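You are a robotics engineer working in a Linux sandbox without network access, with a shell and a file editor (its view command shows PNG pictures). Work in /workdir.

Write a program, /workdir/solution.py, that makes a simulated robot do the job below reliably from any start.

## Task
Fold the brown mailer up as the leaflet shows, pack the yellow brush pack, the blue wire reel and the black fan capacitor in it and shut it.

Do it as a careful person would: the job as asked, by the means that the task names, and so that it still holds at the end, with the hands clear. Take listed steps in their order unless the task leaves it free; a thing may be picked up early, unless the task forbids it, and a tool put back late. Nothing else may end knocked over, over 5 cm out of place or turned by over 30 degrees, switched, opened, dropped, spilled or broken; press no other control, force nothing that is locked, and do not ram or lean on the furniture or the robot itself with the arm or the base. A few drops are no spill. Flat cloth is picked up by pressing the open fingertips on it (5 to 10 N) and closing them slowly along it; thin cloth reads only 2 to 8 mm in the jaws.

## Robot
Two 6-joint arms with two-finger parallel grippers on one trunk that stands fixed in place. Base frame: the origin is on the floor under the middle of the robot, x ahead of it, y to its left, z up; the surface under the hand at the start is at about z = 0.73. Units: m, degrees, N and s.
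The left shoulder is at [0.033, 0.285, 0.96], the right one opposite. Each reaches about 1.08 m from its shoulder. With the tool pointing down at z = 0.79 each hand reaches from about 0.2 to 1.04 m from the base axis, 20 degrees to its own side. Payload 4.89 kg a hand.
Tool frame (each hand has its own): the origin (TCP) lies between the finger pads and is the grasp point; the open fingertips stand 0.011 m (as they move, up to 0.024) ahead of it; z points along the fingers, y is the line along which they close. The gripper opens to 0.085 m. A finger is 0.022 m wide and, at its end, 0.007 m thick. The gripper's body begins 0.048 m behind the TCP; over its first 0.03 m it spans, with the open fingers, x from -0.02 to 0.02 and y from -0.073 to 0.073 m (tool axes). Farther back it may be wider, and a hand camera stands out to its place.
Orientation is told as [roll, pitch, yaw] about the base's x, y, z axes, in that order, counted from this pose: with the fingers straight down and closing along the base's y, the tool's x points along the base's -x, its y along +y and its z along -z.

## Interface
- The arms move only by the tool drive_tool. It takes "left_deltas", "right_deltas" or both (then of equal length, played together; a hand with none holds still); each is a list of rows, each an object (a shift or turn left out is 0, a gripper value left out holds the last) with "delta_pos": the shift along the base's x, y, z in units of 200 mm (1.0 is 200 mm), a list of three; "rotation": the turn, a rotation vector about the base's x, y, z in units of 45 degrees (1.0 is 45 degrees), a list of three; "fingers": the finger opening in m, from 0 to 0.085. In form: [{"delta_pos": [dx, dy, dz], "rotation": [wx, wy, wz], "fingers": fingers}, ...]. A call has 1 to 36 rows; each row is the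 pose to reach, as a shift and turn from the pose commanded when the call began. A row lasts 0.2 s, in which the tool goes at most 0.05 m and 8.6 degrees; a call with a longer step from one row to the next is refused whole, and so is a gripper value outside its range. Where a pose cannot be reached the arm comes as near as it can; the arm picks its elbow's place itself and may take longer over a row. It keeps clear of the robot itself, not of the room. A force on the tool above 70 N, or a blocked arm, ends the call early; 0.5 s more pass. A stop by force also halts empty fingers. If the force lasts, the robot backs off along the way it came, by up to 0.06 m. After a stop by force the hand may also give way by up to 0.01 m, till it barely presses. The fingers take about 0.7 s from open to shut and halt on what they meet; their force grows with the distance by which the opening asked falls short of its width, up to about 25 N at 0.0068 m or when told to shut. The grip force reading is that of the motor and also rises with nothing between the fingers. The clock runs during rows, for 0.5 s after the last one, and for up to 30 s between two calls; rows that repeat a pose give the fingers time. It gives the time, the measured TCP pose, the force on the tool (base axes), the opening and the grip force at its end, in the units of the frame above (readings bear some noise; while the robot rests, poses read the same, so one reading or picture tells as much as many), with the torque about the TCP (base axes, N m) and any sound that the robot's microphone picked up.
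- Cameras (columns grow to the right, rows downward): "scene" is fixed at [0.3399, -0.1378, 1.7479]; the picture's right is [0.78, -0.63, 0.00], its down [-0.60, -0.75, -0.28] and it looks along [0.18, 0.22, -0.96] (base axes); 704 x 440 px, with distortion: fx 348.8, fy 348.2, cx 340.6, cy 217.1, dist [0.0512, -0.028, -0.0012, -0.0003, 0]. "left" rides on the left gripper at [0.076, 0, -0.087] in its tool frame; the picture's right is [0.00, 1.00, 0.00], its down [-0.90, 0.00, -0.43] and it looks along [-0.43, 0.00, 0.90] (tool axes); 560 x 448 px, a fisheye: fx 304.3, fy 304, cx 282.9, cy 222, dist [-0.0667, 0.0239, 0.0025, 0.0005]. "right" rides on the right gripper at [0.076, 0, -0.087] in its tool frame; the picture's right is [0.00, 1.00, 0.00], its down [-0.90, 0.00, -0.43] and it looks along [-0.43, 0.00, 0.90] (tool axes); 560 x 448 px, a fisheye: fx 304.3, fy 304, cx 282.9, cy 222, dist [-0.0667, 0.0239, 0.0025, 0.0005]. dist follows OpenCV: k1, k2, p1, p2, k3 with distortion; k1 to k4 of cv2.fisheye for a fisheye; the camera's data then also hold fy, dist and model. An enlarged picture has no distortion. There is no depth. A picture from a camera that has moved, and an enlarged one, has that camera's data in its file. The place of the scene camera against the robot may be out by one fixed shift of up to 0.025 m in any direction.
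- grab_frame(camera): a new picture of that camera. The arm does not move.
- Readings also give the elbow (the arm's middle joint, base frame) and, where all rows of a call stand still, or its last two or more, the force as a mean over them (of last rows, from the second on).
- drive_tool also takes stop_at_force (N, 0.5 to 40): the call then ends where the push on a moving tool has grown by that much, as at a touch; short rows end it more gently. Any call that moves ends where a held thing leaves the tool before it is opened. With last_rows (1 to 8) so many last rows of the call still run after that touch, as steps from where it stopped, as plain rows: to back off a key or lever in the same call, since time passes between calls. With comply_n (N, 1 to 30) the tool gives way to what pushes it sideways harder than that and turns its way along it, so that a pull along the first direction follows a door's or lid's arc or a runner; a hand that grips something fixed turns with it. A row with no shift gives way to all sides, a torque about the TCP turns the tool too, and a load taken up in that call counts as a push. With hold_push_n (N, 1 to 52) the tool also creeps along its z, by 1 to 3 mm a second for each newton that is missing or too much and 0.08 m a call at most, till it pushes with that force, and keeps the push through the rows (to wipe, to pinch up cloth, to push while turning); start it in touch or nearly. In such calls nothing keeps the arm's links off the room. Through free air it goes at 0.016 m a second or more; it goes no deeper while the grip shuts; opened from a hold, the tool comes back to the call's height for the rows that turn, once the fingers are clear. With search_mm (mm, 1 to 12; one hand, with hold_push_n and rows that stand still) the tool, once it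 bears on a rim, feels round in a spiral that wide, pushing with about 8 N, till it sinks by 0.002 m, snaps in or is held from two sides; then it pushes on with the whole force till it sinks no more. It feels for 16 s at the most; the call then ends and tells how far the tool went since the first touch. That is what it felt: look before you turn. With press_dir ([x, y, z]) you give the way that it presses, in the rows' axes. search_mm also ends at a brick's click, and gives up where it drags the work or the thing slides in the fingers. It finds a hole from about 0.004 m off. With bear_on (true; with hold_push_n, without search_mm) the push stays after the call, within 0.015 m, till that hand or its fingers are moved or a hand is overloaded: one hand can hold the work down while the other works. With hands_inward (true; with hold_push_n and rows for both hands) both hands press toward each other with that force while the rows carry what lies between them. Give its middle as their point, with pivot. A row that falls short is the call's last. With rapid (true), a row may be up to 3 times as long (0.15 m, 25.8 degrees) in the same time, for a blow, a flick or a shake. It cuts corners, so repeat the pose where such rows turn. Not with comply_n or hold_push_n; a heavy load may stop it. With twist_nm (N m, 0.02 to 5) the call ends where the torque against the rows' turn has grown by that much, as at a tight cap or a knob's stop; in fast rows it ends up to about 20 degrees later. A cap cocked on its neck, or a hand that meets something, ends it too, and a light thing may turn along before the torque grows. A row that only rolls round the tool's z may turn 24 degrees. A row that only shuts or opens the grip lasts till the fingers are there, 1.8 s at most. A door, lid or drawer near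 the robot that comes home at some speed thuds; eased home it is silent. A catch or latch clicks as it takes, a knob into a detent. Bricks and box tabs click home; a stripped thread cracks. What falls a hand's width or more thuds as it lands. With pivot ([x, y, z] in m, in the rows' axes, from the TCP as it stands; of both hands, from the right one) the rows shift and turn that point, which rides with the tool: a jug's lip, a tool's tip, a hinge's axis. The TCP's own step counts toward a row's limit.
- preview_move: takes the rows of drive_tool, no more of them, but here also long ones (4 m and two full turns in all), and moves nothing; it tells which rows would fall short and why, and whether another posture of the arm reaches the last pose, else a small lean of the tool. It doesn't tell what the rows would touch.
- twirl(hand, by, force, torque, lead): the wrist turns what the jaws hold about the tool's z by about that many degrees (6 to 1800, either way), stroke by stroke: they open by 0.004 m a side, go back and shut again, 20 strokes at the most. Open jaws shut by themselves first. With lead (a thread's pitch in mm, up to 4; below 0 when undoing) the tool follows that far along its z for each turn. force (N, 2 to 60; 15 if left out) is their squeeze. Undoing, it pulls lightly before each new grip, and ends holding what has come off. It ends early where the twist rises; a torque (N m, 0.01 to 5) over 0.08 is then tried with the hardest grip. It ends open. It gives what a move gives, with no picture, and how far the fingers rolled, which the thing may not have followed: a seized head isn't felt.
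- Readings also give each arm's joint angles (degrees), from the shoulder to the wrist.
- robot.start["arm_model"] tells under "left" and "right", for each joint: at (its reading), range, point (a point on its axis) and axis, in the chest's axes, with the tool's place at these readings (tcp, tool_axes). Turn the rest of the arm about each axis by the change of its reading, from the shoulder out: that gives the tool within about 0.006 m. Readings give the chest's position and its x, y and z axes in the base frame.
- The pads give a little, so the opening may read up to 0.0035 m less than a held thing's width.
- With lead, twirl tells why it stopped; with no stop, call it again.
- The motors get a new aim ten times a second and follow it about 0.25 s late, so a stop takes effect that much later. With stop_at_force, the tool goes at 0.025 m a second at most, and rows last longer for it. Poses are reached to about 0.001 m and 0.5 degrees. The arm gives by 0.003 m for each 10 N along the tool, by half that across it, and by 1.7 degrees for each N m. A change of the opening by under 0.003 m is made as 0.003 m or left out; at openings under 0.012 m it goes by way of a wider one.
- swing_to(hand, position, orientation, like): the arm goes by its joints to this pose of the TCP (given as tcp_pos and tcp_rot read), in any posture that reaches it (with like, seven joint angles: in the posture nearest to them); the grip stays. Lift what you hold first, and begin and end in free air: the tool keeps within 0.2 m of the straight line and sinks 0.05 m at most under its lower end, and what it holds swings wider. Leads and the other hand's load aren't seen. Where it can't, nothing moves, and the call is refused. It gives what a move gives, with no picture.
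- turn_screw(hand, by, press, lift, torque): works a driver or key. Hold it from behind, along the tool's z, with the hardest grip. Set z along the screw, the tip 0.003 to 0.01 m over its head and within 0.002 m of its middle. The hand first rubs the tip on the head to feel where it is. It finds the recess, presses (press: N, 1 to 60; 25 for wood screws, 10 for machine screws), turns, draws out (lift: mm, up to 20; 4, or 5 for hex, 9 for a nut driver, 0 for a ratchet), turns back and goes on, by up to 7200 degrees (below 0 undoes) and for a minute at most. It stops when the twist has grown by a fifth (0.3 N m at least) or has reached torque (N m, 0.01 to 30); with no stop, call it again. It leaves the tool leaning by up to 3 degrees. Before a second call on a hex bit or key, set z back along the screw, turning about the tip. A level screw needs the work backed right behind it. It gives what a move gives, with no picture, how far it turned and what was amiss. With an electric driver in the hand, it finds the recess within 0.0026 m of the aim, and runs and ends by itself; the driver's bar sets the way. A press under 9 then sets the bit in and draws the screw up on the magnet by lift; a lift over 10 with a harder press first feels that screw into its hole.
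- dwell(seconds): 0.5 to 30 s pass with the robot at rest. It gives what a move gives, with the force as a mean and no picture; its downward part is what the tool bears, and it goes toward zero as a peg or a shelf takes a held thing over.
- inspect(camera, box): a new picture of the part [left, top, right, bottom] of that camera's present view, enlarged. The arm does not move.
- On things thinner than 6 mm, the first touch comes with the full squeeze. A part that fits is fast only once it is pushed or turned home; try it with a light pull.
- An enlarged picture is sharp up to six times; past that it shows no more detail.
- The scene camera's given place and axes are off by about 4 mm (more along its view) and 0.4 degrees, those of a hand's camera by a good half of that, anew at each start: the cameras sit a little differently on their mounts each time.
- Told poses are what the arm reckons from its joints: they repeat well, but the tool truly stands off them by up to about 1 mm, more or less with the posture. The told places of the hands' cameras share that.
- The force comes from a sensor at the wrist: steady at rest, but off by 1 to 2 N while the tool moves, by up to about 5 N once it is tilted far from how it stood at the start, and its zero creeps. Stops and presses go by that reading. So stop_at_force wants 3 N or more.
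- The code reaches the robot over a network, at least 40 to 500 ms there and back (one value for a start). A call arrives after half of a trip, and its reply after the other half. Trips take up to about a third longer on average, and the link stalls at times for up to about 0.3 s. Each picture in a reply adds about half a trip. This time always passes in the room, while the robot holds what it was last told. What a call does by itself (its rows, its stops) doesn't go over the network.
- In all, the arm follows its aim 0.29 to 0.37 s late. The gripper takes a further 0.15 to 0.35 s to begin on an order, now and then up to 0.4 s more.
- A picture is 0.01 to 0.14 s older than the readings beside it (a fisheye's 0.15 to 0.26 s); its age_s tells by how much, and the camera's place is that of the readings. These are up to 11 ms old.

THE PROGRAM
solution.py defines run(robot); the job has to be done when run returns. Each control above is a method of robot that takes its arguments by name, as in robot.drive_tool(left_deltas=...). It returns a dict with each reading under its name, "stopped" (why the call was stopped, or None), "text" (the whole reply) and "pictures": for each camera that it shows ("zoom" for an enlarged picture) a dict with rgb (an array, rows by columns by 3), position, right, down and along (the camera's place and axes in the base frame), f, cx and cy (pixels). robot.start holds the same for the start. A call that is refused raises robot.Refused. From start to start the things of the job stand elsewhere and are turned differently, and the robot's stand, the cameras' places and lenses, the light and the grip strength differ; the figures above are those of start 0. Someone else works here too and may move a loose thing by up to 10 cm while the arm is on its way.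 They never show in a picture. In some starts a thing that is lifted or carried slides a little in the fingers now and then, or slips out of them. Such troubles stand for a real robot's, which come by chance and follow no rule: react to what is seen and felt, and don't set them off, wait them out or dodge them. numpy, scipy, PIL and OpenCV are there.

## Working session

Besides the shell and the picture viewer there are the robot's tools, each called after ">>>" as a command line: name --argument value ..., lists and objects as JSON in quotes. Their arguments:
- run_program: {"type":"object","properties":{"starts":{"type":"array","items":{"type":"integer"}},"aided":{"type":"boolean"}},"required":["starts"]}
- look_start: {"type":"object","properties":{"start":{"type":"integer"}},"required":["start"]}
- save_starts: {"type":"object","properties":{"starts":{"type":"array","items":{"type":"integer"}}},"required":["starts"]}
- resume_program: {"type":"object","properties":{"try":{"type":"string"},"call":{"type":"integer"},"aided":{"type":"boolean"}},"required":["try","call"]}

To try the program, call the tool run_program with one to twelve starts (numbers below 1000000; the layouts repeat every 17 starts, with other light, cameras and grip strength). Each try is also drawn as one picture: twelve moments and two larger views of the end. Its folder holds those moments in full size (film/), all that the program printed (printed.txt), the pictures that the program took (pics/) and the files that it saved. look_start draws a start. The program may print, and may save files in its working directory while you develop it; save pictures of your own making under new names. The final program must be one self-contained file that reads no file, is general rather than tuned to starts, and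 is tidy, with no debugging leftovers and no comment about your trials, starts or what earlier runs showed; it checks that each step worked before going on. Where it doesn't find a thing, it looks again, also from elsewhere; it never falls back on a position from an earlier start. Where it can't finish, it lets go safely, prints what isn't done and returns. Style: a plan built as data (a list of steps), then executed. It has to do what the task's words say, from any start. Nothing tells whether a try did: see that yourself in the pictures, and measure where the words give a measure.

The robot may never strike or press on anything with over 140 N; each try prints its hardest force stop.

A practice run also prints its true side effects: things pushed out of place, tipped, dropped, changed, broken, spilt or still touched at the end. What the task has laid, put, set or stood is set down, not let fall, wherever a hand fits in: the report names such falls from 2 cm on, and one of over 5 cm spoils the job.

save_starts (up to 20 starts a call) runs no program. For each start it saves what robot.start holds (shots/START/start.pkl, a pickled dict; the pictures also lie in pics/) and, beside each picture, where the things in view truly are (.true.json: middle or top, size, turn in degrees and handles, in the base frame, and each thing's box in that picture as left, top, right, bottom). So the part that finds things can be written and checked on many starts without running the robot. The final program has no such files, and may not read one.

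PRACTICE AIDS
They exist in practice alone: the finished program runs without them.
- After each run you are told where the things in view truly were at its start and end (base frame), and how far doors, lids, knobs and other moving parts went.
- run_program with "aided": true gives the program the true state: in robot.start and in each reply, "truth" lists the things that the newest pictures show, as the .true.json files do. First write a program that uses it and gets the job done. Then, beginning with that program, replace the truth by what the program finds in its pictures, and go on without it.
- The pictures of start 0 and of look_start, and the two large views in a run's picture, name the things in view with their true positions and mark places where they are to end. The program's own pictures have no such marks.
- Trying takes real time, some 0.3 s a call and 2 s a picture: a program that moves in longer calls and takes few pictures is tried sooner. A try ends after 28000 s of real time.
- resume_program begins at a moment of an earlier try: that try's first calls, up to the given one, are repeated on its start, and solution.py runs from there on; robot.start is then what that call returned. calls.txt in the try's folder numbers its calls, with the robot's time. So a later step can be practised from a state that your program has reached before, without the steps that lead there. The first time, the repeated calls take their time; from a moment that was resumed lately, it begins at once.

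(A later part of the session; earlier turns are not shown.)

>>> run_program --starts '[4]' --aided true

```text
start 4: the program ran to its end; ended at 22 s after 35 calls; force stops 0; side effects: none; picture: runs/005_start4/film.png
truly, at the start (base frame, m): brown mailer middle [0.53, 0.081, 0.731], turned -90.0 degrees; yellow brush pack middle [0.509, -0.268, 0.738], turned -179.0 degrees; brown mailer inside top [0.534, 0.081, 0.733], turned -90.0 degrees; blue wire reel middle [0.604, -0.215, 0.738], turned -136.0 degrees; black fan capacitor middle [0.59, 0.395, 0.738], turned 106.0 degrees; brown mailer right inner wall middle [0.531, -0.138, 0.731], turned to 0.0 degrees (shut 90.0, open 0.0); brown mailer right back ear middle [0.63, -0.047, 0.731], turned to 0.0 degrees (shut 90.0, open 0.0); brown mailer right wall top middle [0.531, -0.099, 0.731], turned to 0.0 degrees (shut 90.0, open 0.0); brown mailer right lid wing middle [0.73, -0.037, 0.731], turned to 0.0 degrees (shut 90.0, open 0.0); brown mailer right outer wall middle [0.531, -0.059, 0.731], turned to 0.0 degrees (shut 90.0, open 0.0); brown mailer left outer wall middle [0.529, 0.221, 0.731], turned to 0.0 degrees (shut 90.0, open 0.0); brown mailer left wall top middle [0.529, 0.261, 0.731], turned to 0.0 degrees (shut 90.0, open 0.0); brown mailer left front ear middle [0.43, 0.21, 0.731], turned to -0.0 degrees (shut 90.0, open 0.0); brown mailer left inner wall middle [0.529, 0.3, 0.731], turned to 0.0 degrees (shut 90.0, open 0.0); brown mailer left back ear middle [0.628, 0.211, 0.731], turned to 0.0 degrees (shut 90.0, open 0.0); brown mailer front wall middle [0.429, 0.081, 0.731], turned to 0.0 degrees (shut 90.0, open 0.0)
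truly, at the end (base frame, m): brown mailer middle [0.53, 0.081, 0.731], turned -90.0 degrees; yellow brush pack middle [0.509, -0.268, 0.738], turned -179.0 degrees; brown mailer inside top [0.534, 0.081, 0.733], turned -90.0 degrees; blue wire reel middle [0.604, -0.215, 0.738], turned -136.0 degrees; black fan capacitor middle [0.59, 0.395, 0.738], turned 106.0 degrees; brown mailer tuck flap middle [0.824, 0.083, 0.731], turned to -0.0 degrees (shut 90.0, open 0.0); brown mailer left lid wing middle [0.729, 0.202, 0.731], turned to 0.0 degrees (shut 90.0, open 0.0); brown mailer lid middle [0.729, 0.082, 0.731], turned to 0.0 degrees (shut 90.0, open 0.0); leaflet middle [0.971, 0.094, 0.863], turned -80.0 degrees; brown mailer left back ear middle [0.628, 0.211, 0.731], turned to 0.0 degrees (shut 90.0, open 0.0); brown mailer back wall middle [0.63, 0.082, 0.731], turned to -0.0 degrees (shut 90.0, open 0.0); brown mailer right lid wing middle [0.73, -0.037, 0.731], turned to 0.0 degrees (shut 90.0, open 0.0); brown mailer right back ear middle [0.63, -0.047, 0.731], turned to 0.0 degrees (shut 90.0, open 0.0); brown mailer left outer wall middle [0.529, 0.221, 0.731], turned to 0.0 degrees (shut 90.0, open 0.0); brown mailer left wall top middle [0.529, 0.261, 0.731], turned to 0.0 degrees (shut 90.0, open 0.0); brown mailer left inner wall middle [0.529, 0.3, 0.731], turned to 0.0 degrees (shut 90.0, open 0.0)
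truly, parts that move: brown mailer right inner wall turns from 90 (shut) to 0 (open) degrees: 0 at the start, 0 to 0 on the way, 0 at the end; brown mailer right back ear turns from 90 (shut) to 0 (open) degrees: 0 at the start, 0 to 0 on the way, 0 at the end; brown mailer right wall top turns from 90 (shut) to 0 (open) degrees: 0 at the start, 0 to 0 on the way, 0 at the end; brown mailer right lid wing turns from 90 (shut) to 0 (open) degrees: 0 at the start, 0 to 0 on the way, 0 at the end; brown mailer right outer wall turns from 90 (shut) to 0 (open) degrees: 0 at the start, 0 to 0 on the way, 0 at the end; brown mailer left outer wall turns from 90 (shut) to 0 (open) degrees: 0 at the start, 0 to 0 on the way, 0 at the end; brown mailer left wall top turns from 90 (shut) to 0 (open) degrees: 0 at the start, 0 to 0 on the way, 0 at the end; brown mailer left front ear turns from 90 (shut) to 0 (open) degrees: -0 at the start, -0 to -0 on the way, -0 at the end
{'name': 'brown mailer', 'centre': [0.53, 0.081, 0.731], 'size': [0.206, 0.128, 0.003], 'yaw': -90.0, 'tilt': 0, 'foot_top_z': [0.73, 0.733]}
right 0.76 0.0 it found no way there; nothing moved
```

```bash
cd /workdir; cat > vis.py <<'E'
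import numpy as np, cv2
def project(p, X):
    d=np.asarray(X,float)-p['position']
    x=d@p['right']; y=d@p['down']; z=d@p['along']
    m=p.get('model'); f=p['f']; fy=p.get('fy',f)
    if m=='fisheye':
        r=np.hypot(x,y); th=np.arctan2(r,z); k=p['dist']; t2=th*th
        s=th*(1+t2*(k[0]+t2*(k[1]+t2*(k[2]+t2*k[3]))))/np.maximum(r,1e-9)
        a,b=x*s,y*s
    else:
        z=np.maximum(z,1e-3); a,b=x/z,y/z
        if m=='radial':
            k1,k2,p1,p2,k3=p['dist']; r2=a*a+b*b; g=1+r2*(k1+r2*(k2+r2*k3))
            a,b=a*g+2*p1*a*b+p2*(r2+2*a*a), b*g+p1*(r2+2*b*b)+2*p2*a*b
    return np.stack([f*a+p['cx'],fy*b+p['cy']],-1)
def ortho(p,c,yaw,z,ur,vr,res):
    u=np.arange(ur[0],ur[1],res); v=np.arange(vr[1],vr[0],-res)
    U,V=np.meshgrid(u,v); a=np.radians(yaw)
    X=np.stack([c[0]+U*np.cos(a)-V*np.sin(a),c[1]+U*np.sin(a)+V*np.cos(a),np.full_like(U,z)],-1)
    q=project(p,X).astype(np.float32)
    h,w=p['rgb'].shape[:2]
    ok=(q[...,0]>1)&(q[...,0]<w-2)&(q[...,1]>1)&(q[...,1]<h-2)
    return cv2.remap(p['rgb'],q[...,0],q[...,1],cv2.INTER_CUBIC),ok
E
python3 - <<'E'
import pickle,numpy as np,cv2
from vis import *
from PIL import Image
P=pickle.load(open('runs/005_start4/pp.pkl','rb'))
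res=0.0004
im=None
for n,p in P:
    if n in('e','s'):
        o,ok=ortho(p,(0.53,0.081),-89.7,0.733,(-0.3,0.3),(-0.17,0.36),res)
        if im is None: im=o
        im[ok]=o[ok]
Image.fromarray(im).save('m1.png')
W=Image.new('RGB',(560*4,560*3))
for i,(n,p) in enumerate([x for x in P if x[0]=='hz']): W.paste(Image.fromarray(p['rgb']),(560*(i%4),560*(i//4)))
W.save('m2.png')
E
```

```text
(no output)
```

View /workdir/m1.png

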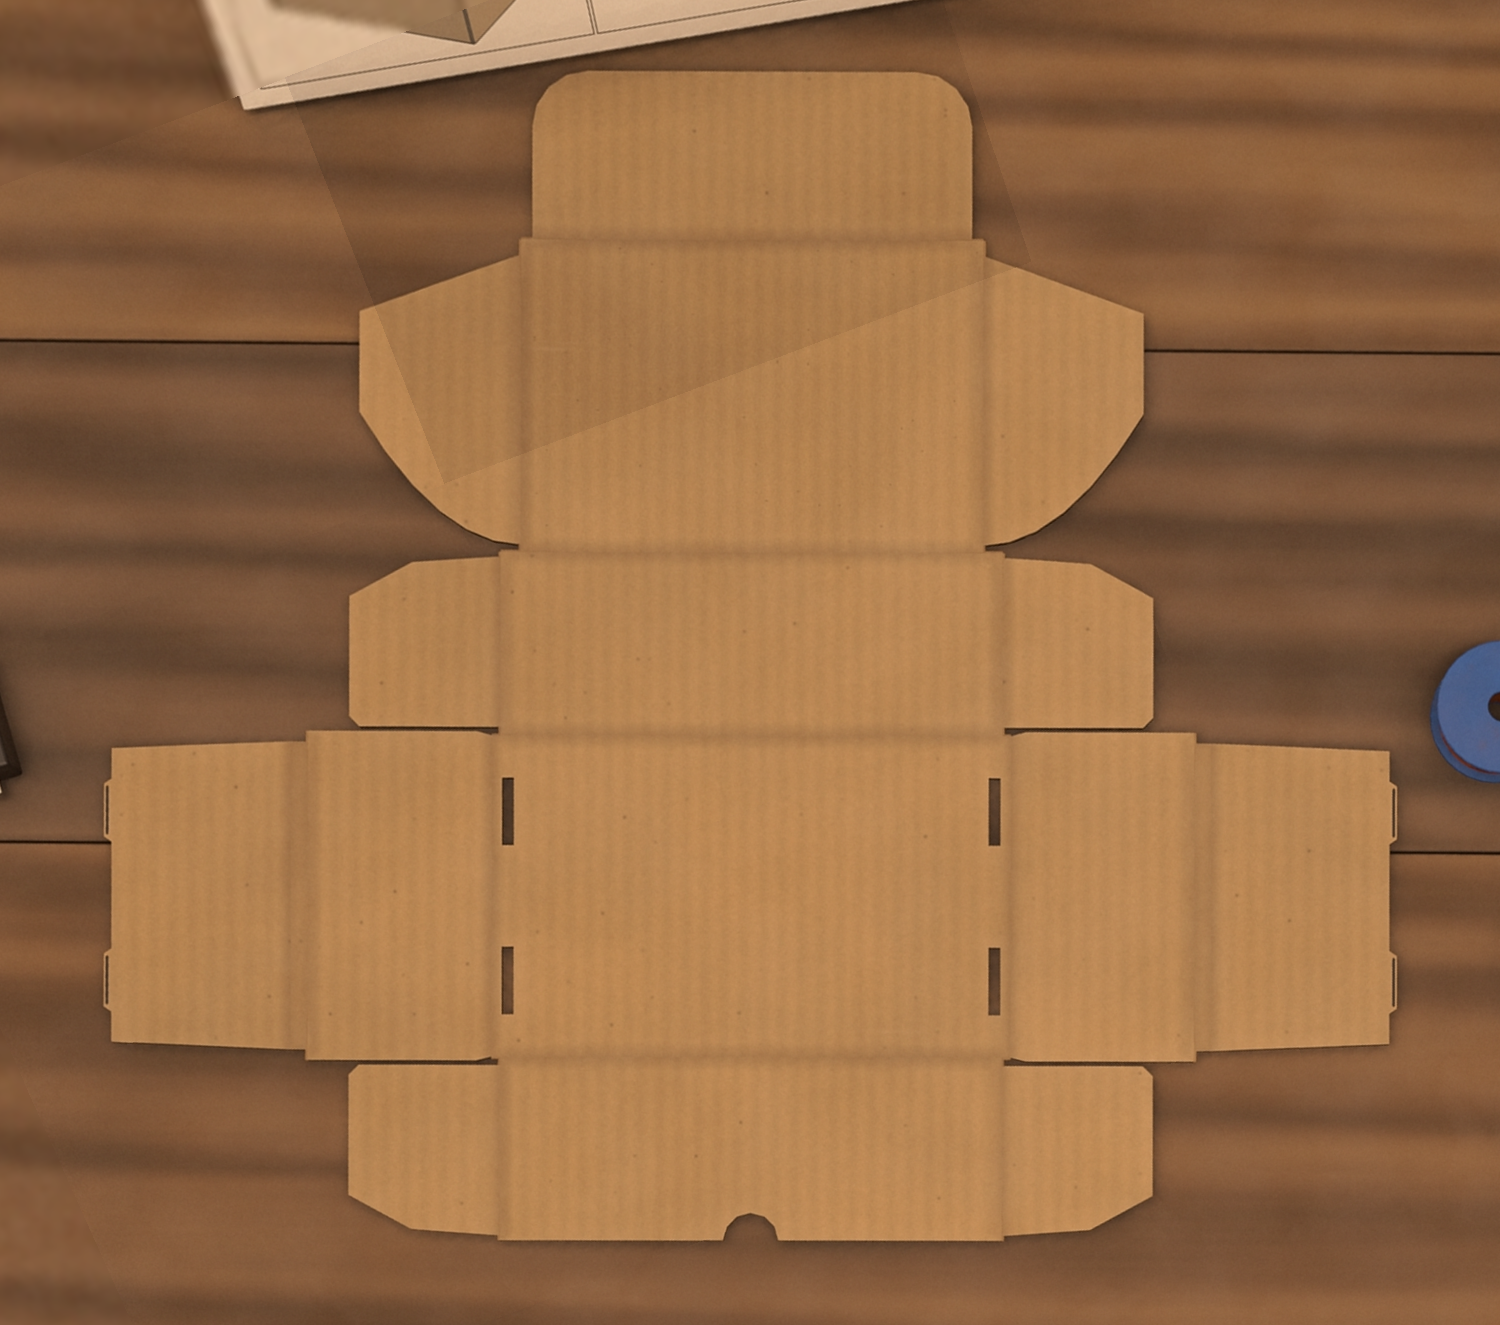

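View /workdir/m2.png

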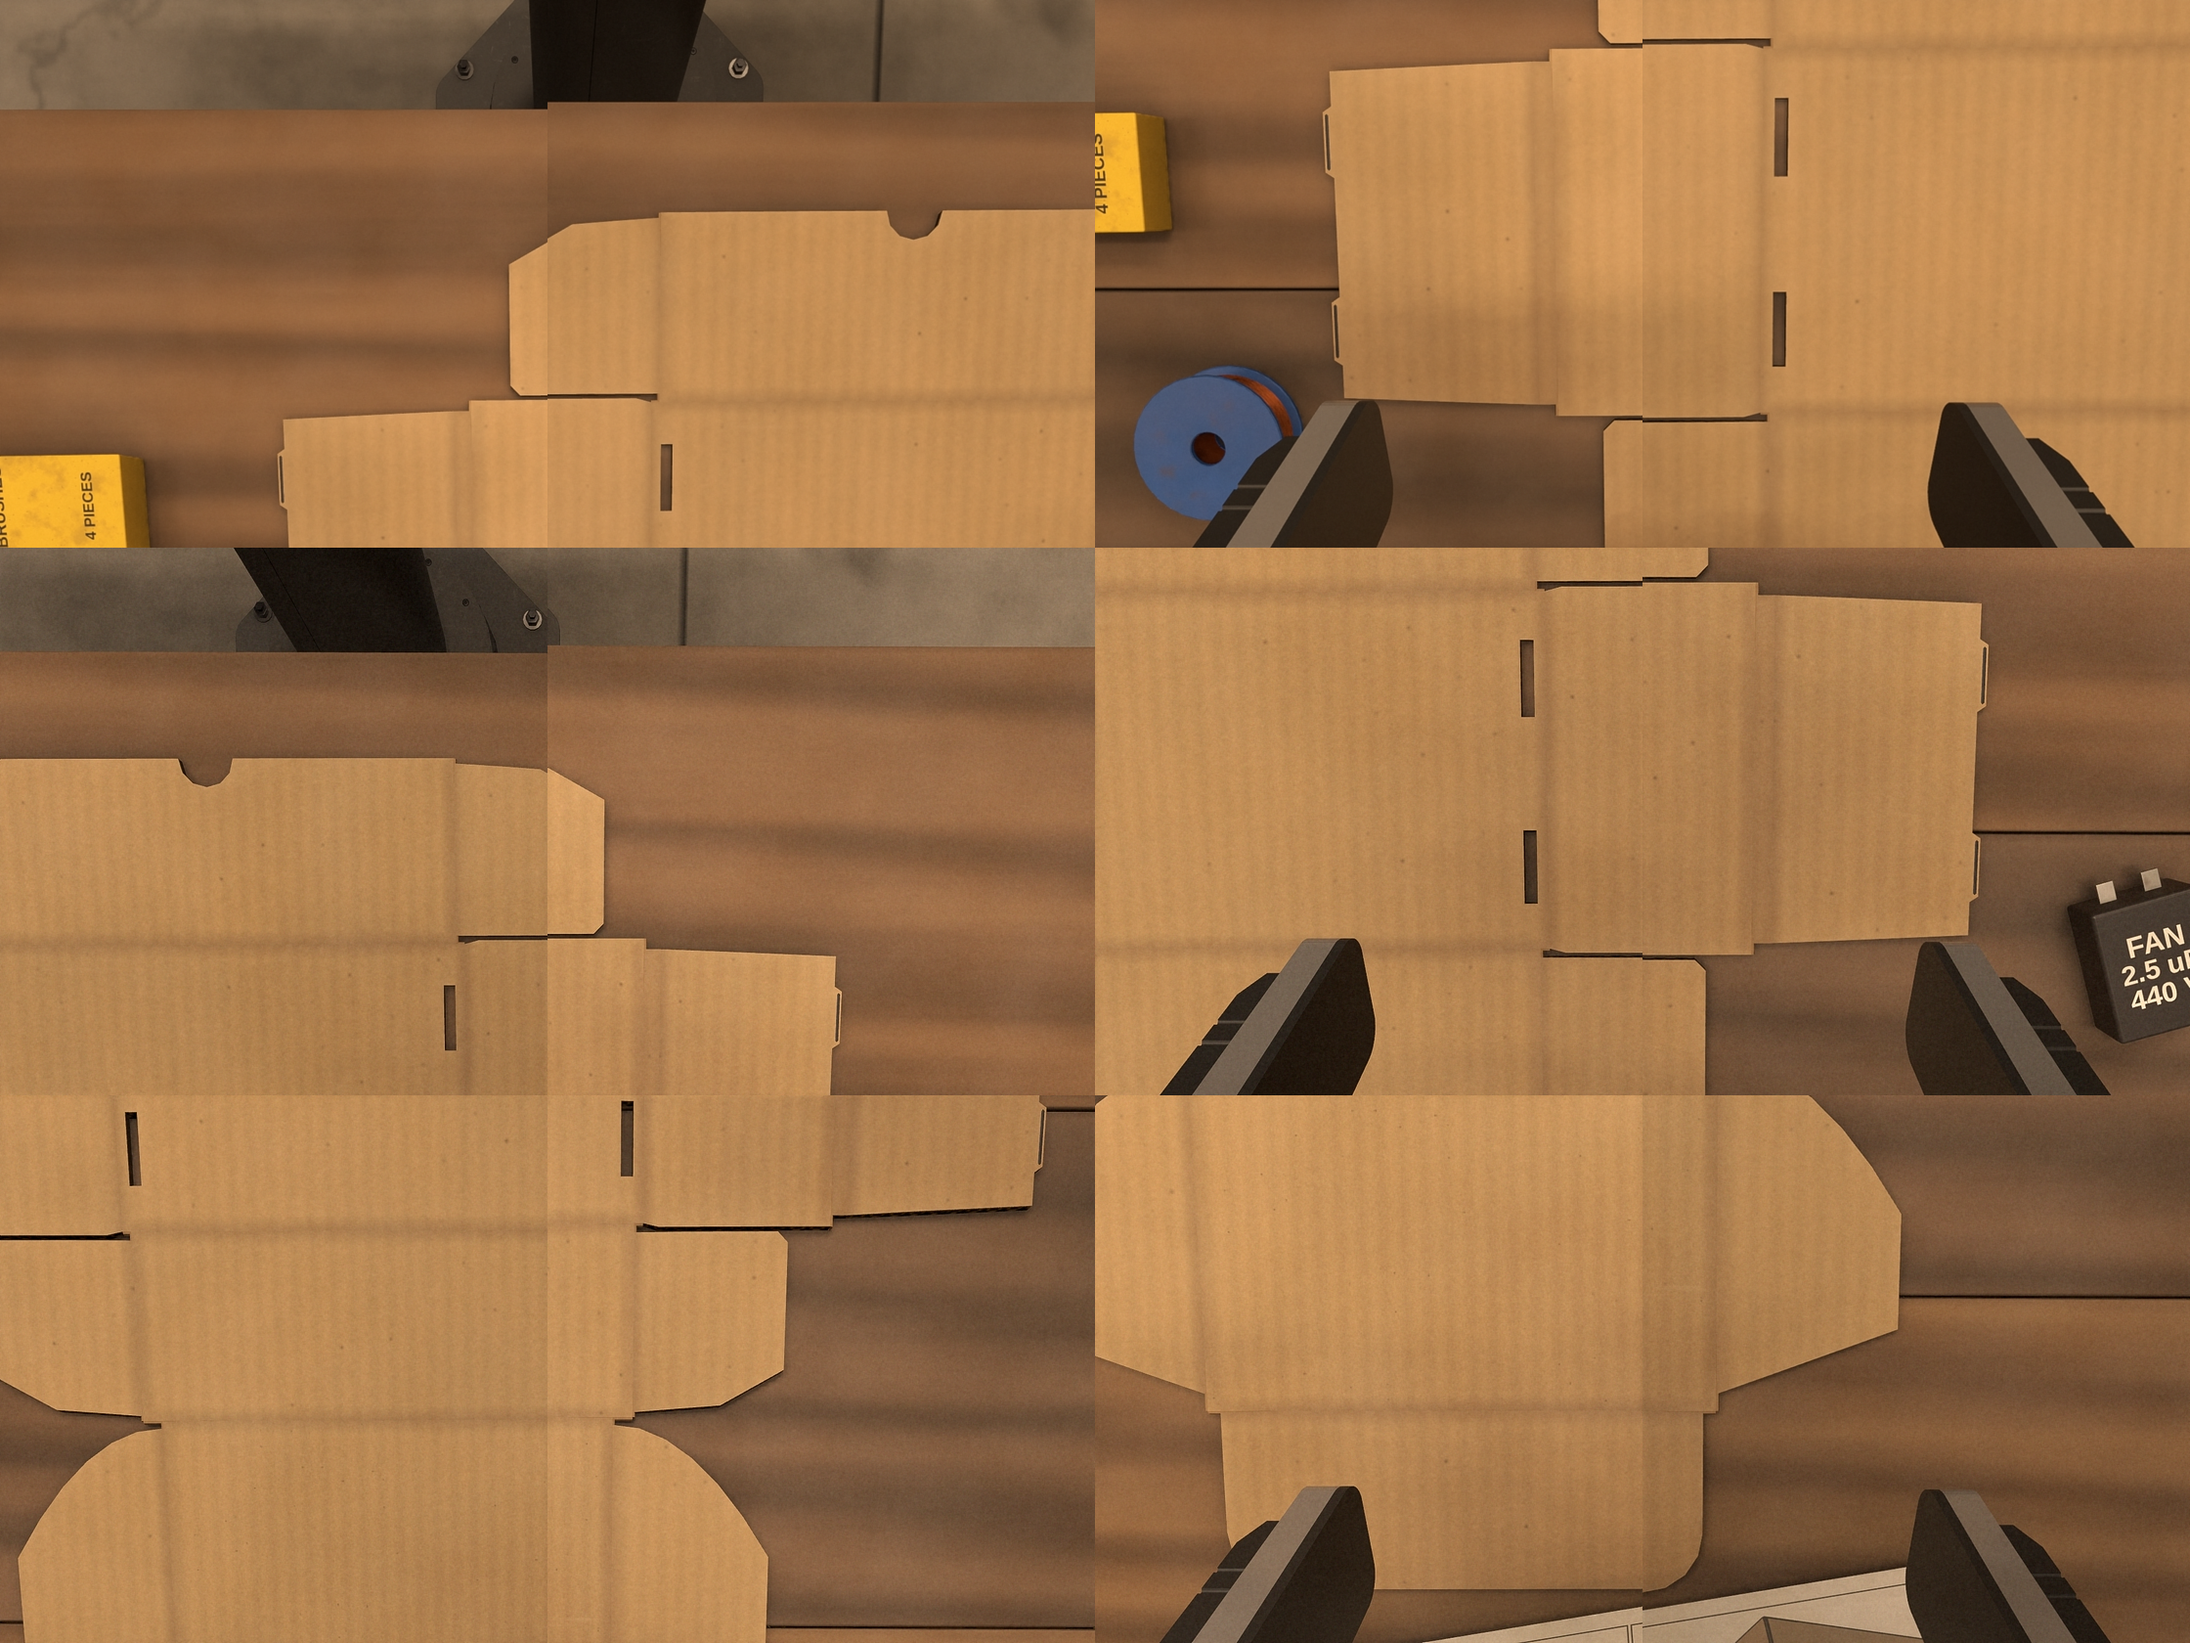

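```bash
cd /workdir; mkdir -p ex; cat > lib.py <<'E'
import numpy as np, json, pickle, cv2
from PIL import Image
from scipy.spatial.transform import Rotation as Rot
np.set_printoptions(precision=1,suppress=True,linewidth=200)
R0=np.diag([-1.,1,-1])
def unit(v): v=np.asarray(v,float); return v/np.linalg.norm(v)
def rv(axis,deg): return Rot.from_rotvec(unit(axis)*np.radians(deg)).as_matrix()
def rpy2R(a): return Rot.from_euler('xyz',a,degrees=True).as_matrix()@R0
def R2rpy(R): return Rot.from_matrix(R@R0).as_euler('xyz',degrees=True).tolist()
def tip_ahead(w): return 0.011+np.sqrt(0.057**2-(0.0375-(0.0853-w)/2)**2)-0.043
SH={'front wall':'F','back wall':'B','lid':'lid','tuck flap':'tuck','left front ear':'lfe','right front ear':'rfe','left back ear':'lbe','right back ear':'rbe','left outer wall':'lo','left wall top':'lt','left inner wall':'li','right outer wall':'ro','right wall top':'rt','right inner wall':'ri','left lid wing':'lw','right lid wing':'rw'}
class Bot:
    def __init__(s,robot):
        s.r=robot; s.last=robot.start; s.cmd={}; s.w={}; s.n=0
        for h in('left','right'): s.sync(h); s.w[h]=min(0.085,max(0,s.last[h+'_gripper_width']))
    def pose(s,h): return np.array(s.last[h+'_tcp_pos']),rpy2R(s.last[h+'_tcp_rot'])
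    def sync(s,h): s.cmd[h]=s.pose(h)
    def F(s,h): return np.array(s.last[h+'_contact_force'])
    def swing(s,h,p,R):
        s.last=s.r.swing_to(hand=h,position=list(map(float,p)),orientation=R2rpy(R)); s.cmd[h]=(np.array(p,float),R)
    def rows(s,h,path):
        p0,Ra=s.cmd[h]; out=[]
        for p,R,w in path:
            d={'delta_pos':((p-p0)/0.2).tolist(),'rotation':(Rot.from_matrix(R@Ra.T).as_rotvec()/np.radians(45)).tolist()}
            if w is not None: d['fingers']=float(w)
            out.append(d)
        return out
    def dense(s,keys,step,ang):
        """keys: dict hand -> list of (p,R,w) of equal length"""
        out={h:[] for h in keys}; cur={h:s.cmd[h] for h in keys}
        for i in range(len(next(iter(keys.values())))):
            n=1
            for h in keys:
                p,R,w=keys[h][i]; n=max(n,int(np.ceil(np.linalg.norm(p-cur[h][0])/step-1e-6)),int(np.ceil(np.degrees(Rot.from_matrix(R@cur[h][1].T).magnitude())/ang-1e-6)))
            for h in keys:
                p,R,w=keys[h][i]; r=Rot.from_matrix(R@cur[h][1].T).as_rotvec()
                for k in range(1,n+1): out[h].append((cur[h][0]+(p-cur[h][0])*k/n,Rot.from_rotvec(r*k/n).as_matrix()@cur[h][1],w))
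                cur[h]=(p,R)
        return out
    def go(s,step=0.04,ang=8,opts={},**keys):
        D=s.dense(keys,step,ang); N=len(next(iter(D.values())))
        for i in range(0,N,36):
            s.last=s.r.drive_tool(**{h+'_deltas':s.rows(h,D[h][i:i+36]) for h in D},**opts)
            for h in D:
                p,R,w=D[h][i:i+36][-1]; s.cmd[h]=(p,R)
                for q in D[h][i:i+36]:
                    if q[2] is not None: s.w[h]=q[2]
            extra=[l for l in s.last['text'].split('\n') if not l.startswith(('left_','right_','clock','chest','right joints','left joints'))]
            if extra or s.last['stopped']: print('   !',s.last['stopped'],'|',' '.join(extra)[:400])
            if s.last['stopped'] or 'hold_push_n' in opts:
                for h in D: s.sync(h)
                if s.last['stopped']: return s.last['stopped']
    def shift(s,h,d,**k):
        p,R=s.cmd[h]; return s.go(**{h:[(p+np.array(d,float),R,None)]},**k)
    def grip(s,h,w):
        p,R=s.cmd[h]; return s.go(**{h:[(p,R,w)]})
    def pic(s,cam,name,box=None):
        r=s.r.grab_frame(camera=cam) if box is None else s.r.inspect(camera=cam,box=[int(b) for b in box])
        p=r['pictures'][cam if box is None else 'zoom']; s.last.update({k:v for k,v in r.items() if k=='truth'})
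        if name: Image.fromarray(p['rgb']).save(name+'.png')
        return p
    def truth(s): return {t['name']:t for t in s.last.get('truth',[])}
    def ang(s):
        t=s.truth(); m=t.get('brown mailer',{})
        return ' '.join(f"{v}={t['brown mailer '+k]['now']:.0f}" for k,v in SH.items() if 'brown mailer '+k in t and abs(t['brown mailer '+k]['now'])>0.4)+f" | {m.get('centre')} {m.get('yaw')} t{m.get('tilt')}"
E
cat > mk.sh <<'E'
#!/bin/bash
cd /workdir; cat vis.py lib.py "$@" > solution.py
E
chmod +x mk.sh
cat > ex/e1.py <<'E'
def run(robot):
    b=Bot(robot); out=[]
    b.swing('left',[0.55,0.22,0.90],rpy2R([0,0,0]))
    # right camera looks along +y at the left gripper
    along=unit([0,1,-0.0]); down=np.array([0,0,-1.]); right=np.cross(down,along)
    Rc=np.stack([right,down,along],1); Ct=np.array([[0,1,0],[-0.9026,0,-0.4306],[-0.4306,0,0.9026]]).T
    Rc=np.stack([-right,-down,along],1)
    R=Rc@Ct.T; p=np.array([0.55,-0.12,0.95])-R@np.array([0.076,0,-0.087])
    print(R2rpy(R),p)
    b.go(right=[(p,R,None)])
    for yaw,w in((0,0.085),(-90,0.085),(-90,0.04),(-90,0.0),(0,0.0)):
        b.go(left=[(np.array([0.55,0.22,0.90]),rpy2R([0,0,yaw]),w)]); b.grip('left',w)
        q=b.pic('right',None,[180,120,390,288]); out.append((q,b.pose('left'),b.last['left_gripper_width']))
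    out.append((b.pic('right','full'),b.pose('left'),0))
    pickle.dump(out,open('pp.pkl','wb'))
    print(b.last['text'])
E
./mk.sh ex/e1.py
```

```text
(no output)
```

>>> run_program --starts '[4]' --aided true

```text
start 4: the program ran to its end; ended at 24 s after 18 calls; force stops 0; side effects: none; picture: runs/006_start4/film.png
truly, at the start (base frame, m): brown mailer middle [0.53, 0.081, 0.731], turned -90.0 degrees; yellow brush pack middle [0.509, -0.268, 0.738], turned -179.0 degrees; brown mailer inside top [0.534, 0.081, 0.733], turned -90.0 degrees; blue wire reel middle [0.604, -0.215, 0.738], turned -136.0 degrees; black fan capacitor middle [0.59, 0.395, 0.738], turned 106.0 degrees; brown mailer right inner wall middle [0.531, -0.138, 0.731], turned to 0.0 degrees (shut 90.0, open 0.0); brown mailer right back ear middle [0.63, -0.047, 0.731], turned to 0.0 degrees (shut 90.0, open 0.0); brown mailer right wall top middle [0.531, -0.099, 0.731], turned to 0.0 degrees (shut 90.0, open 0.0); brown mailer right lid wing middle [0.73, -0.037, 0.731], turned to 0.0 degrees (shut 90.0, open 0.0); brown mailer right outer wall middle [0.531, -0.059, 0.731], turned to 0.0 degrees (shut 90.0, open 0.0); brown mailer left outer wall middle [0.529, 0.221, 0.731], turned to 0.0 degrees (shut 90.0, open 0.0); brown mailer left wall top middle [0.529, 0.261, 0.731], turned to 0.0 degrees (shut 90.0, open 0.0); brown mailer left front ear middle [0.43, 0.21, 0.731], turned to -0.0 degrees (shut 90.0, open 0.0); brown mailer left inner wall middle [0.529, 0.3, 0.731], turned to 0.0 degrees (shut 90.0, open 0.0); brown mailer left back ear middle [0.628, 0.211, 0.731], turned to 0.0 degrees (shut 90.0, open 0.0); brown mailer front wall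 middle [0.429, 0.081, 0.731], turned to 0.0 degrees (shut 90.0, open 0.0)
truly, at the end (base frame, m): brown mailer middle [0.53, 0.081, 0.731], turned -90.0 degrees; yellow brush pack middle [0.509, -0.268, 0.738], turned -179.0 degrees; brown mailer inside top [0.534, 0.081, 0.733], turned -90.0 degrees; blue wire reel middle [0.604, -0.215, 0.738], turned -136.0 degrees; black fan capacitor middle [0.59, 0.395, 0.738], turned 106.0 degrees; brown mailer left outer wall middle [0.529, 0.221, 0.731], turned to 0.0 degrees (shut 90.0, open 0.0); brown mailer left wall top middle [0.529, 0.261, 0.731], turned to 0.0 degrees (shut 90.0, open 0.0); brown mailer left back ear middle [0.628, 0.211, 0.731], turned to 0.0 degrees (shut 90.0, open 0.0); brown mailer left inner wall middle [0.529, 0.3, 0.731], turned to 0.0 degrees (shut 90.0, open 0.0); brown mailer left front ear middle [0.43, 0.21, 0.731], turned to -0.0 degrees (shut 90.0, open 0.0); brown mailer back wall middle [0.63, 0.082, 0.731], turned to -0.0 degrees (shut 90.0, open 0.0); brown mailer left lid wing middle [0.729, 0.202, 0.731], turned to 0.0 degrees (shut 90.0, open 0.0); brown mailer front wall middle [0.429, 0.081, 0.731], turned to 0.0 degrees (shut 90.0, open 0.0); brown mailer right outer wall middle [0.531, -0.059, 0.731], turned to 0.0 degrees (shut 90.0, open 0.0); brown mailer right back ear middle [0.63, -0.047, 0.731], turned to 0.0 degrees (shut 90.0, open 0.0); brown mailer right wall top middle [0.531, -0.099, 0.731], turned to 0.0 degrees (shut 90.0, open 0.0)
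truly, parts that move: brown mailer right inner wall turns from 90 (shut) to 0 (open) degrees: 0 at the start, 0 to 0 on the way, 0 at the end; brown mailer right back ear turns from 90 (shut) to 0 (open) degrees: 0 at the start, 0 to 0 on the way, 0 at the end; brown mailer right wall top turns from 90 (shut) to 0 (open) degrees: 0 at the start, 0 to 0 on the way, 0 at the end; brown mailer right lid wing turns from 90 (shut) to 0 (open) degrees: 0 at the start, 0 to 0 on the way, 0 at the end; brown mailer right outer wall turns from 90 (shut) to 0 (open) degrees: 0 at the start, 0 to 0 on the way, 0 at the end; brown mailer left outer wall turns from 90 (shut) to 0 (open) degrees: 0 at the start, 0 to 0 on the way, 0 at the end; brown mailer left wall top turns from 90 (shut) to 0 (open) degrees: 0 at the start, 0 to 0 on the way, 0 at the end; brown mailer left front ear turns from 90 (shut) to 0 (open) degrees: -0 at the start, -0 to -0 on the way, -0 at the end
[1.90833280887811e-14, -64.49576563267408, 90.0] [ 0.6 -0.   1. ]
clock: 22.8
left_tcp_pos: [0.5498, 0.2201, 0.8997]
left_tcp_rot: [-0.1, 0.0, 0.1]
left_contact_force: [0.7, 0.6, -0.2]
left_mean force: [0.95, 0.57, 0.06]
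left_wrist_torque: [-0.08, 0.15, 0.01]
left_gripper_width: 0.0
left_finger_force: 35.6
left_joint angles: [7.5, 13.0, 0.0, 113.3, 126.4, 89.9, 7.6]
left_elbow: [0.1539, 0.401, 1.3738]
right_tcp_pos: [0.5501, -0.0091, 0.981]
right_tcp_rot: [0.2, -64.8, 89.7]
right_contact_force: [-0.2, 0.8, -0.1]
right_mean force: [-0.23, 0.96, 0.09]
right_wrist_torque: [-0.02, -0.03, -0.02]
right_gripper_width: 0.0853
right_finger_force: 0.1
right_joint angles: [6.6, 21.3, 0.0, 117.7, 152.8, 26.0, -74.6]
right_elbow: [0.2118, -0.3949, 1.356]
left joints allow a turn about the tool's z of: [180.0, -160.0]
chest position: [-0.0, 0.0, 0.96]
chest axes: [[1.0, 0.0, 0.0], [0.0, 1.0, 0.0], [0.0, 0.0, 1.0]]
```

```bash
cd /workdir; python3 - <<'E'
import pickle,numpy as np,cv2
from vis import *
from PIL import Image
P=pickle.load(open('runs/006_start4/pp.pkl','rb'))
ims=[]
for q,(p,R),w in P[:5]:
    # plane through the TCP facing the camera; 0.3 mm/px
    res=0.0003
    A,Z=np.meshgrid(np.arange(-0.09,0.09,res),np.arange(0.15,-0.04,-res))
    X=p+np.stack([A,0*A,Z],-1)
    m=project(q,X).astype(np.float32)
    o=cv2.remap(q['rgb'],m[...,0],m[...,1],cv2.INTER_CUBIC)
    o=(255*(o/255.)**0.55).astype(np.uint8)
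    for a in range(-80,81,20):
        x=int((a/1000+0.09)/res); cv2.line(o,(x,0),(x,o.shape[0]),(0,200,0),1); cv2.putText(o,str(a),(x+2,12),0,0.4,(0,0,255))
    for z in range(-20,141,20):
        y=int((0.15-z/1000)/res); cv2.line(o,(0,y),(o.shape[1],y),(0,200,0),1); cv2.putText(o,str(z),(2,y-2),0,0.4,(0,0,255))
    ims.append(o); print(w)
f=np.zeros_like(ims[0]); g=P[5][0]['rgb'][::-1,::-1]; f[:448,:560]=g
Image.fromarray(np.vstack([np.hstack(ims[1:4]),np.hstack([ims[0],ims[4],f])])).save('m1.png')
E
```

```text
0.0853
0.0853
0.0401
0.0
0.0
```

View /workdir/m1.png

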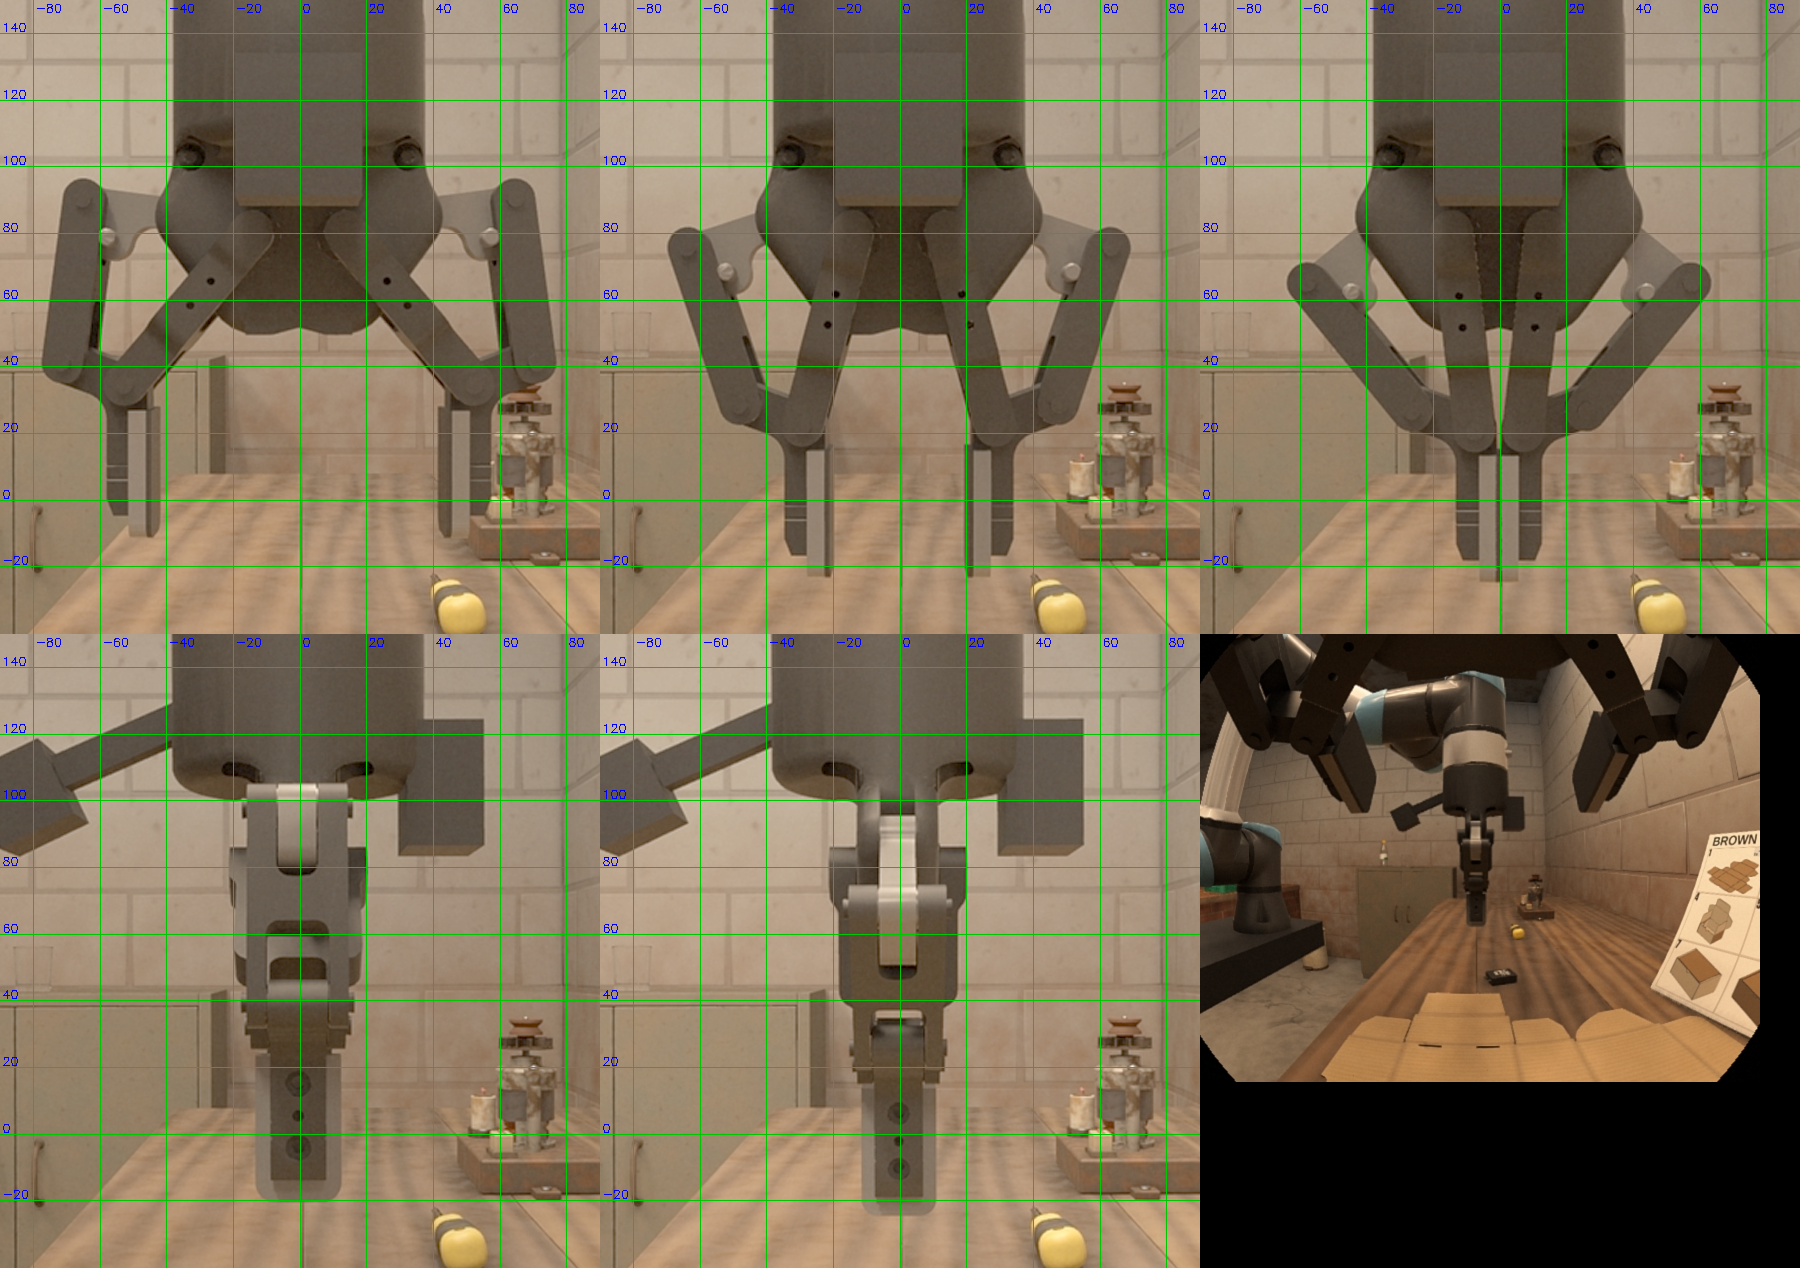

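```bash
cd /workdir; cat >> lib.py <<'E'
def axes(z,y):
    z=unit(z); y=np.asarray(y,float); y=unit(y-z*(y@z)); return np.stack([np.cross(y,z),y,z],1)
class Frame:
    """mailer frame, mm, z=0 on the table"""
    def __init__(s,c,yaw,z=0.73): s.o=np.array([c[0],c[1],z]); s.R=rv([0,0,1],yaw)
    def P(s,q): return s.o+s.R@np.asarray(q,float)/1000
    def inv(s,p): return s.R.T@(p-s.o)*1000
    def key(s,q,Rm,w=0.0,off=(0,0,0)):
        """the tool point off (mm from the middle of the fingertips) at q"""
        R=s.R@Rm; return s.P(q)-R@(np.array([0,0,tip_ahead(w)])+np.array(off)/1000),R,w
def tipin(b,M,h,off=(0,0,0)):
    p,R=b.pose(h); return M.inv(p+R@(np.array([0,0,tip_ahead(b.w[h])])+np.array(off)/1000))
def rep(b,M,h,tag='',off=(0,0,0)):
    print(f"{tag} {h[0]} tip",tipin(b,M,h,off),'F',M.R.T@np.array(b.last.get(h+'_mean force',b.last[h+'_contact_force'])),b.ang())
E
cat > ex/e2.py <<'E'
def run(robot):
    b=Bot(robot); M=Frame((0.53,0.081),-89.7)
    b.go(left=[(np.array([0.5,0.45,1.0]),R0,0)],right=[(np.array([0.5,-0.4,1.0]),R0,0)])
    b.pic('scene',None); print(len(b.truth()),b.ang())
    RL=rv([0,1,0],-25)@axes([0,0,-1],[-1,0,0])
    print(R2rpy(M.R@RL))
    b.go(left=[M.key([-70,-20,60],RL),M.key([-70,-20,12],RL)]); rep(b,M,'left','above')
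    b.go(left=[M.key([-70,-20,-5],RL)],opts={'stop_at_force':8}); rep(b,M,'left','touch',(0,6.5,0))
    b.last=robot.dwell(seconds=0.5); rep(b,M,'left','dwell',(0,6.5,0))
    RR=rv([0,1,0],5)@axes([0,0,-1],[-1,0,0]); o=(0,6.5,0)
    b.go(right=[M.key([264,0,60],RR,0,o),M.key([264,0,6],RR,0,o)]); rep(b,M,'right','above',o)
    b.last=robot.dwell(seconds=0.5); rep(b,M,'right','dwell',o)
    for z in (3,2,1,0.5,0,-0.5,-1):
        b.go(right=[M.key([264,0,z],RR,0,o)]*3); rep(b,M,'right',f'z{z}',o)
    for u in (260,257,256,255,254,253):
        b.go(right=[M.key([u,0,1.2],RR,0,o)]*3); rep(b,M,'right',f'u{u}',o)
    for a in (3,6,10,15,20,30):
        b.go(right=[M.key([183+70*np.cos(np.radians(a)),0,1.2+70*np.sin(np.radians(a))],RR,0,o)]*3,step=0.005); rep(b,M,'right',f'a{a}',o)
    b.pic('scene','s1',[250,130,480,300])
    print(b.ang())
    b.go(right=[M.key([290,0,50],RR,0,o)]*3); rep(b,M,'right','off',o)
E
./mk.sh ex/e2.py
```

```text
(no output)
```

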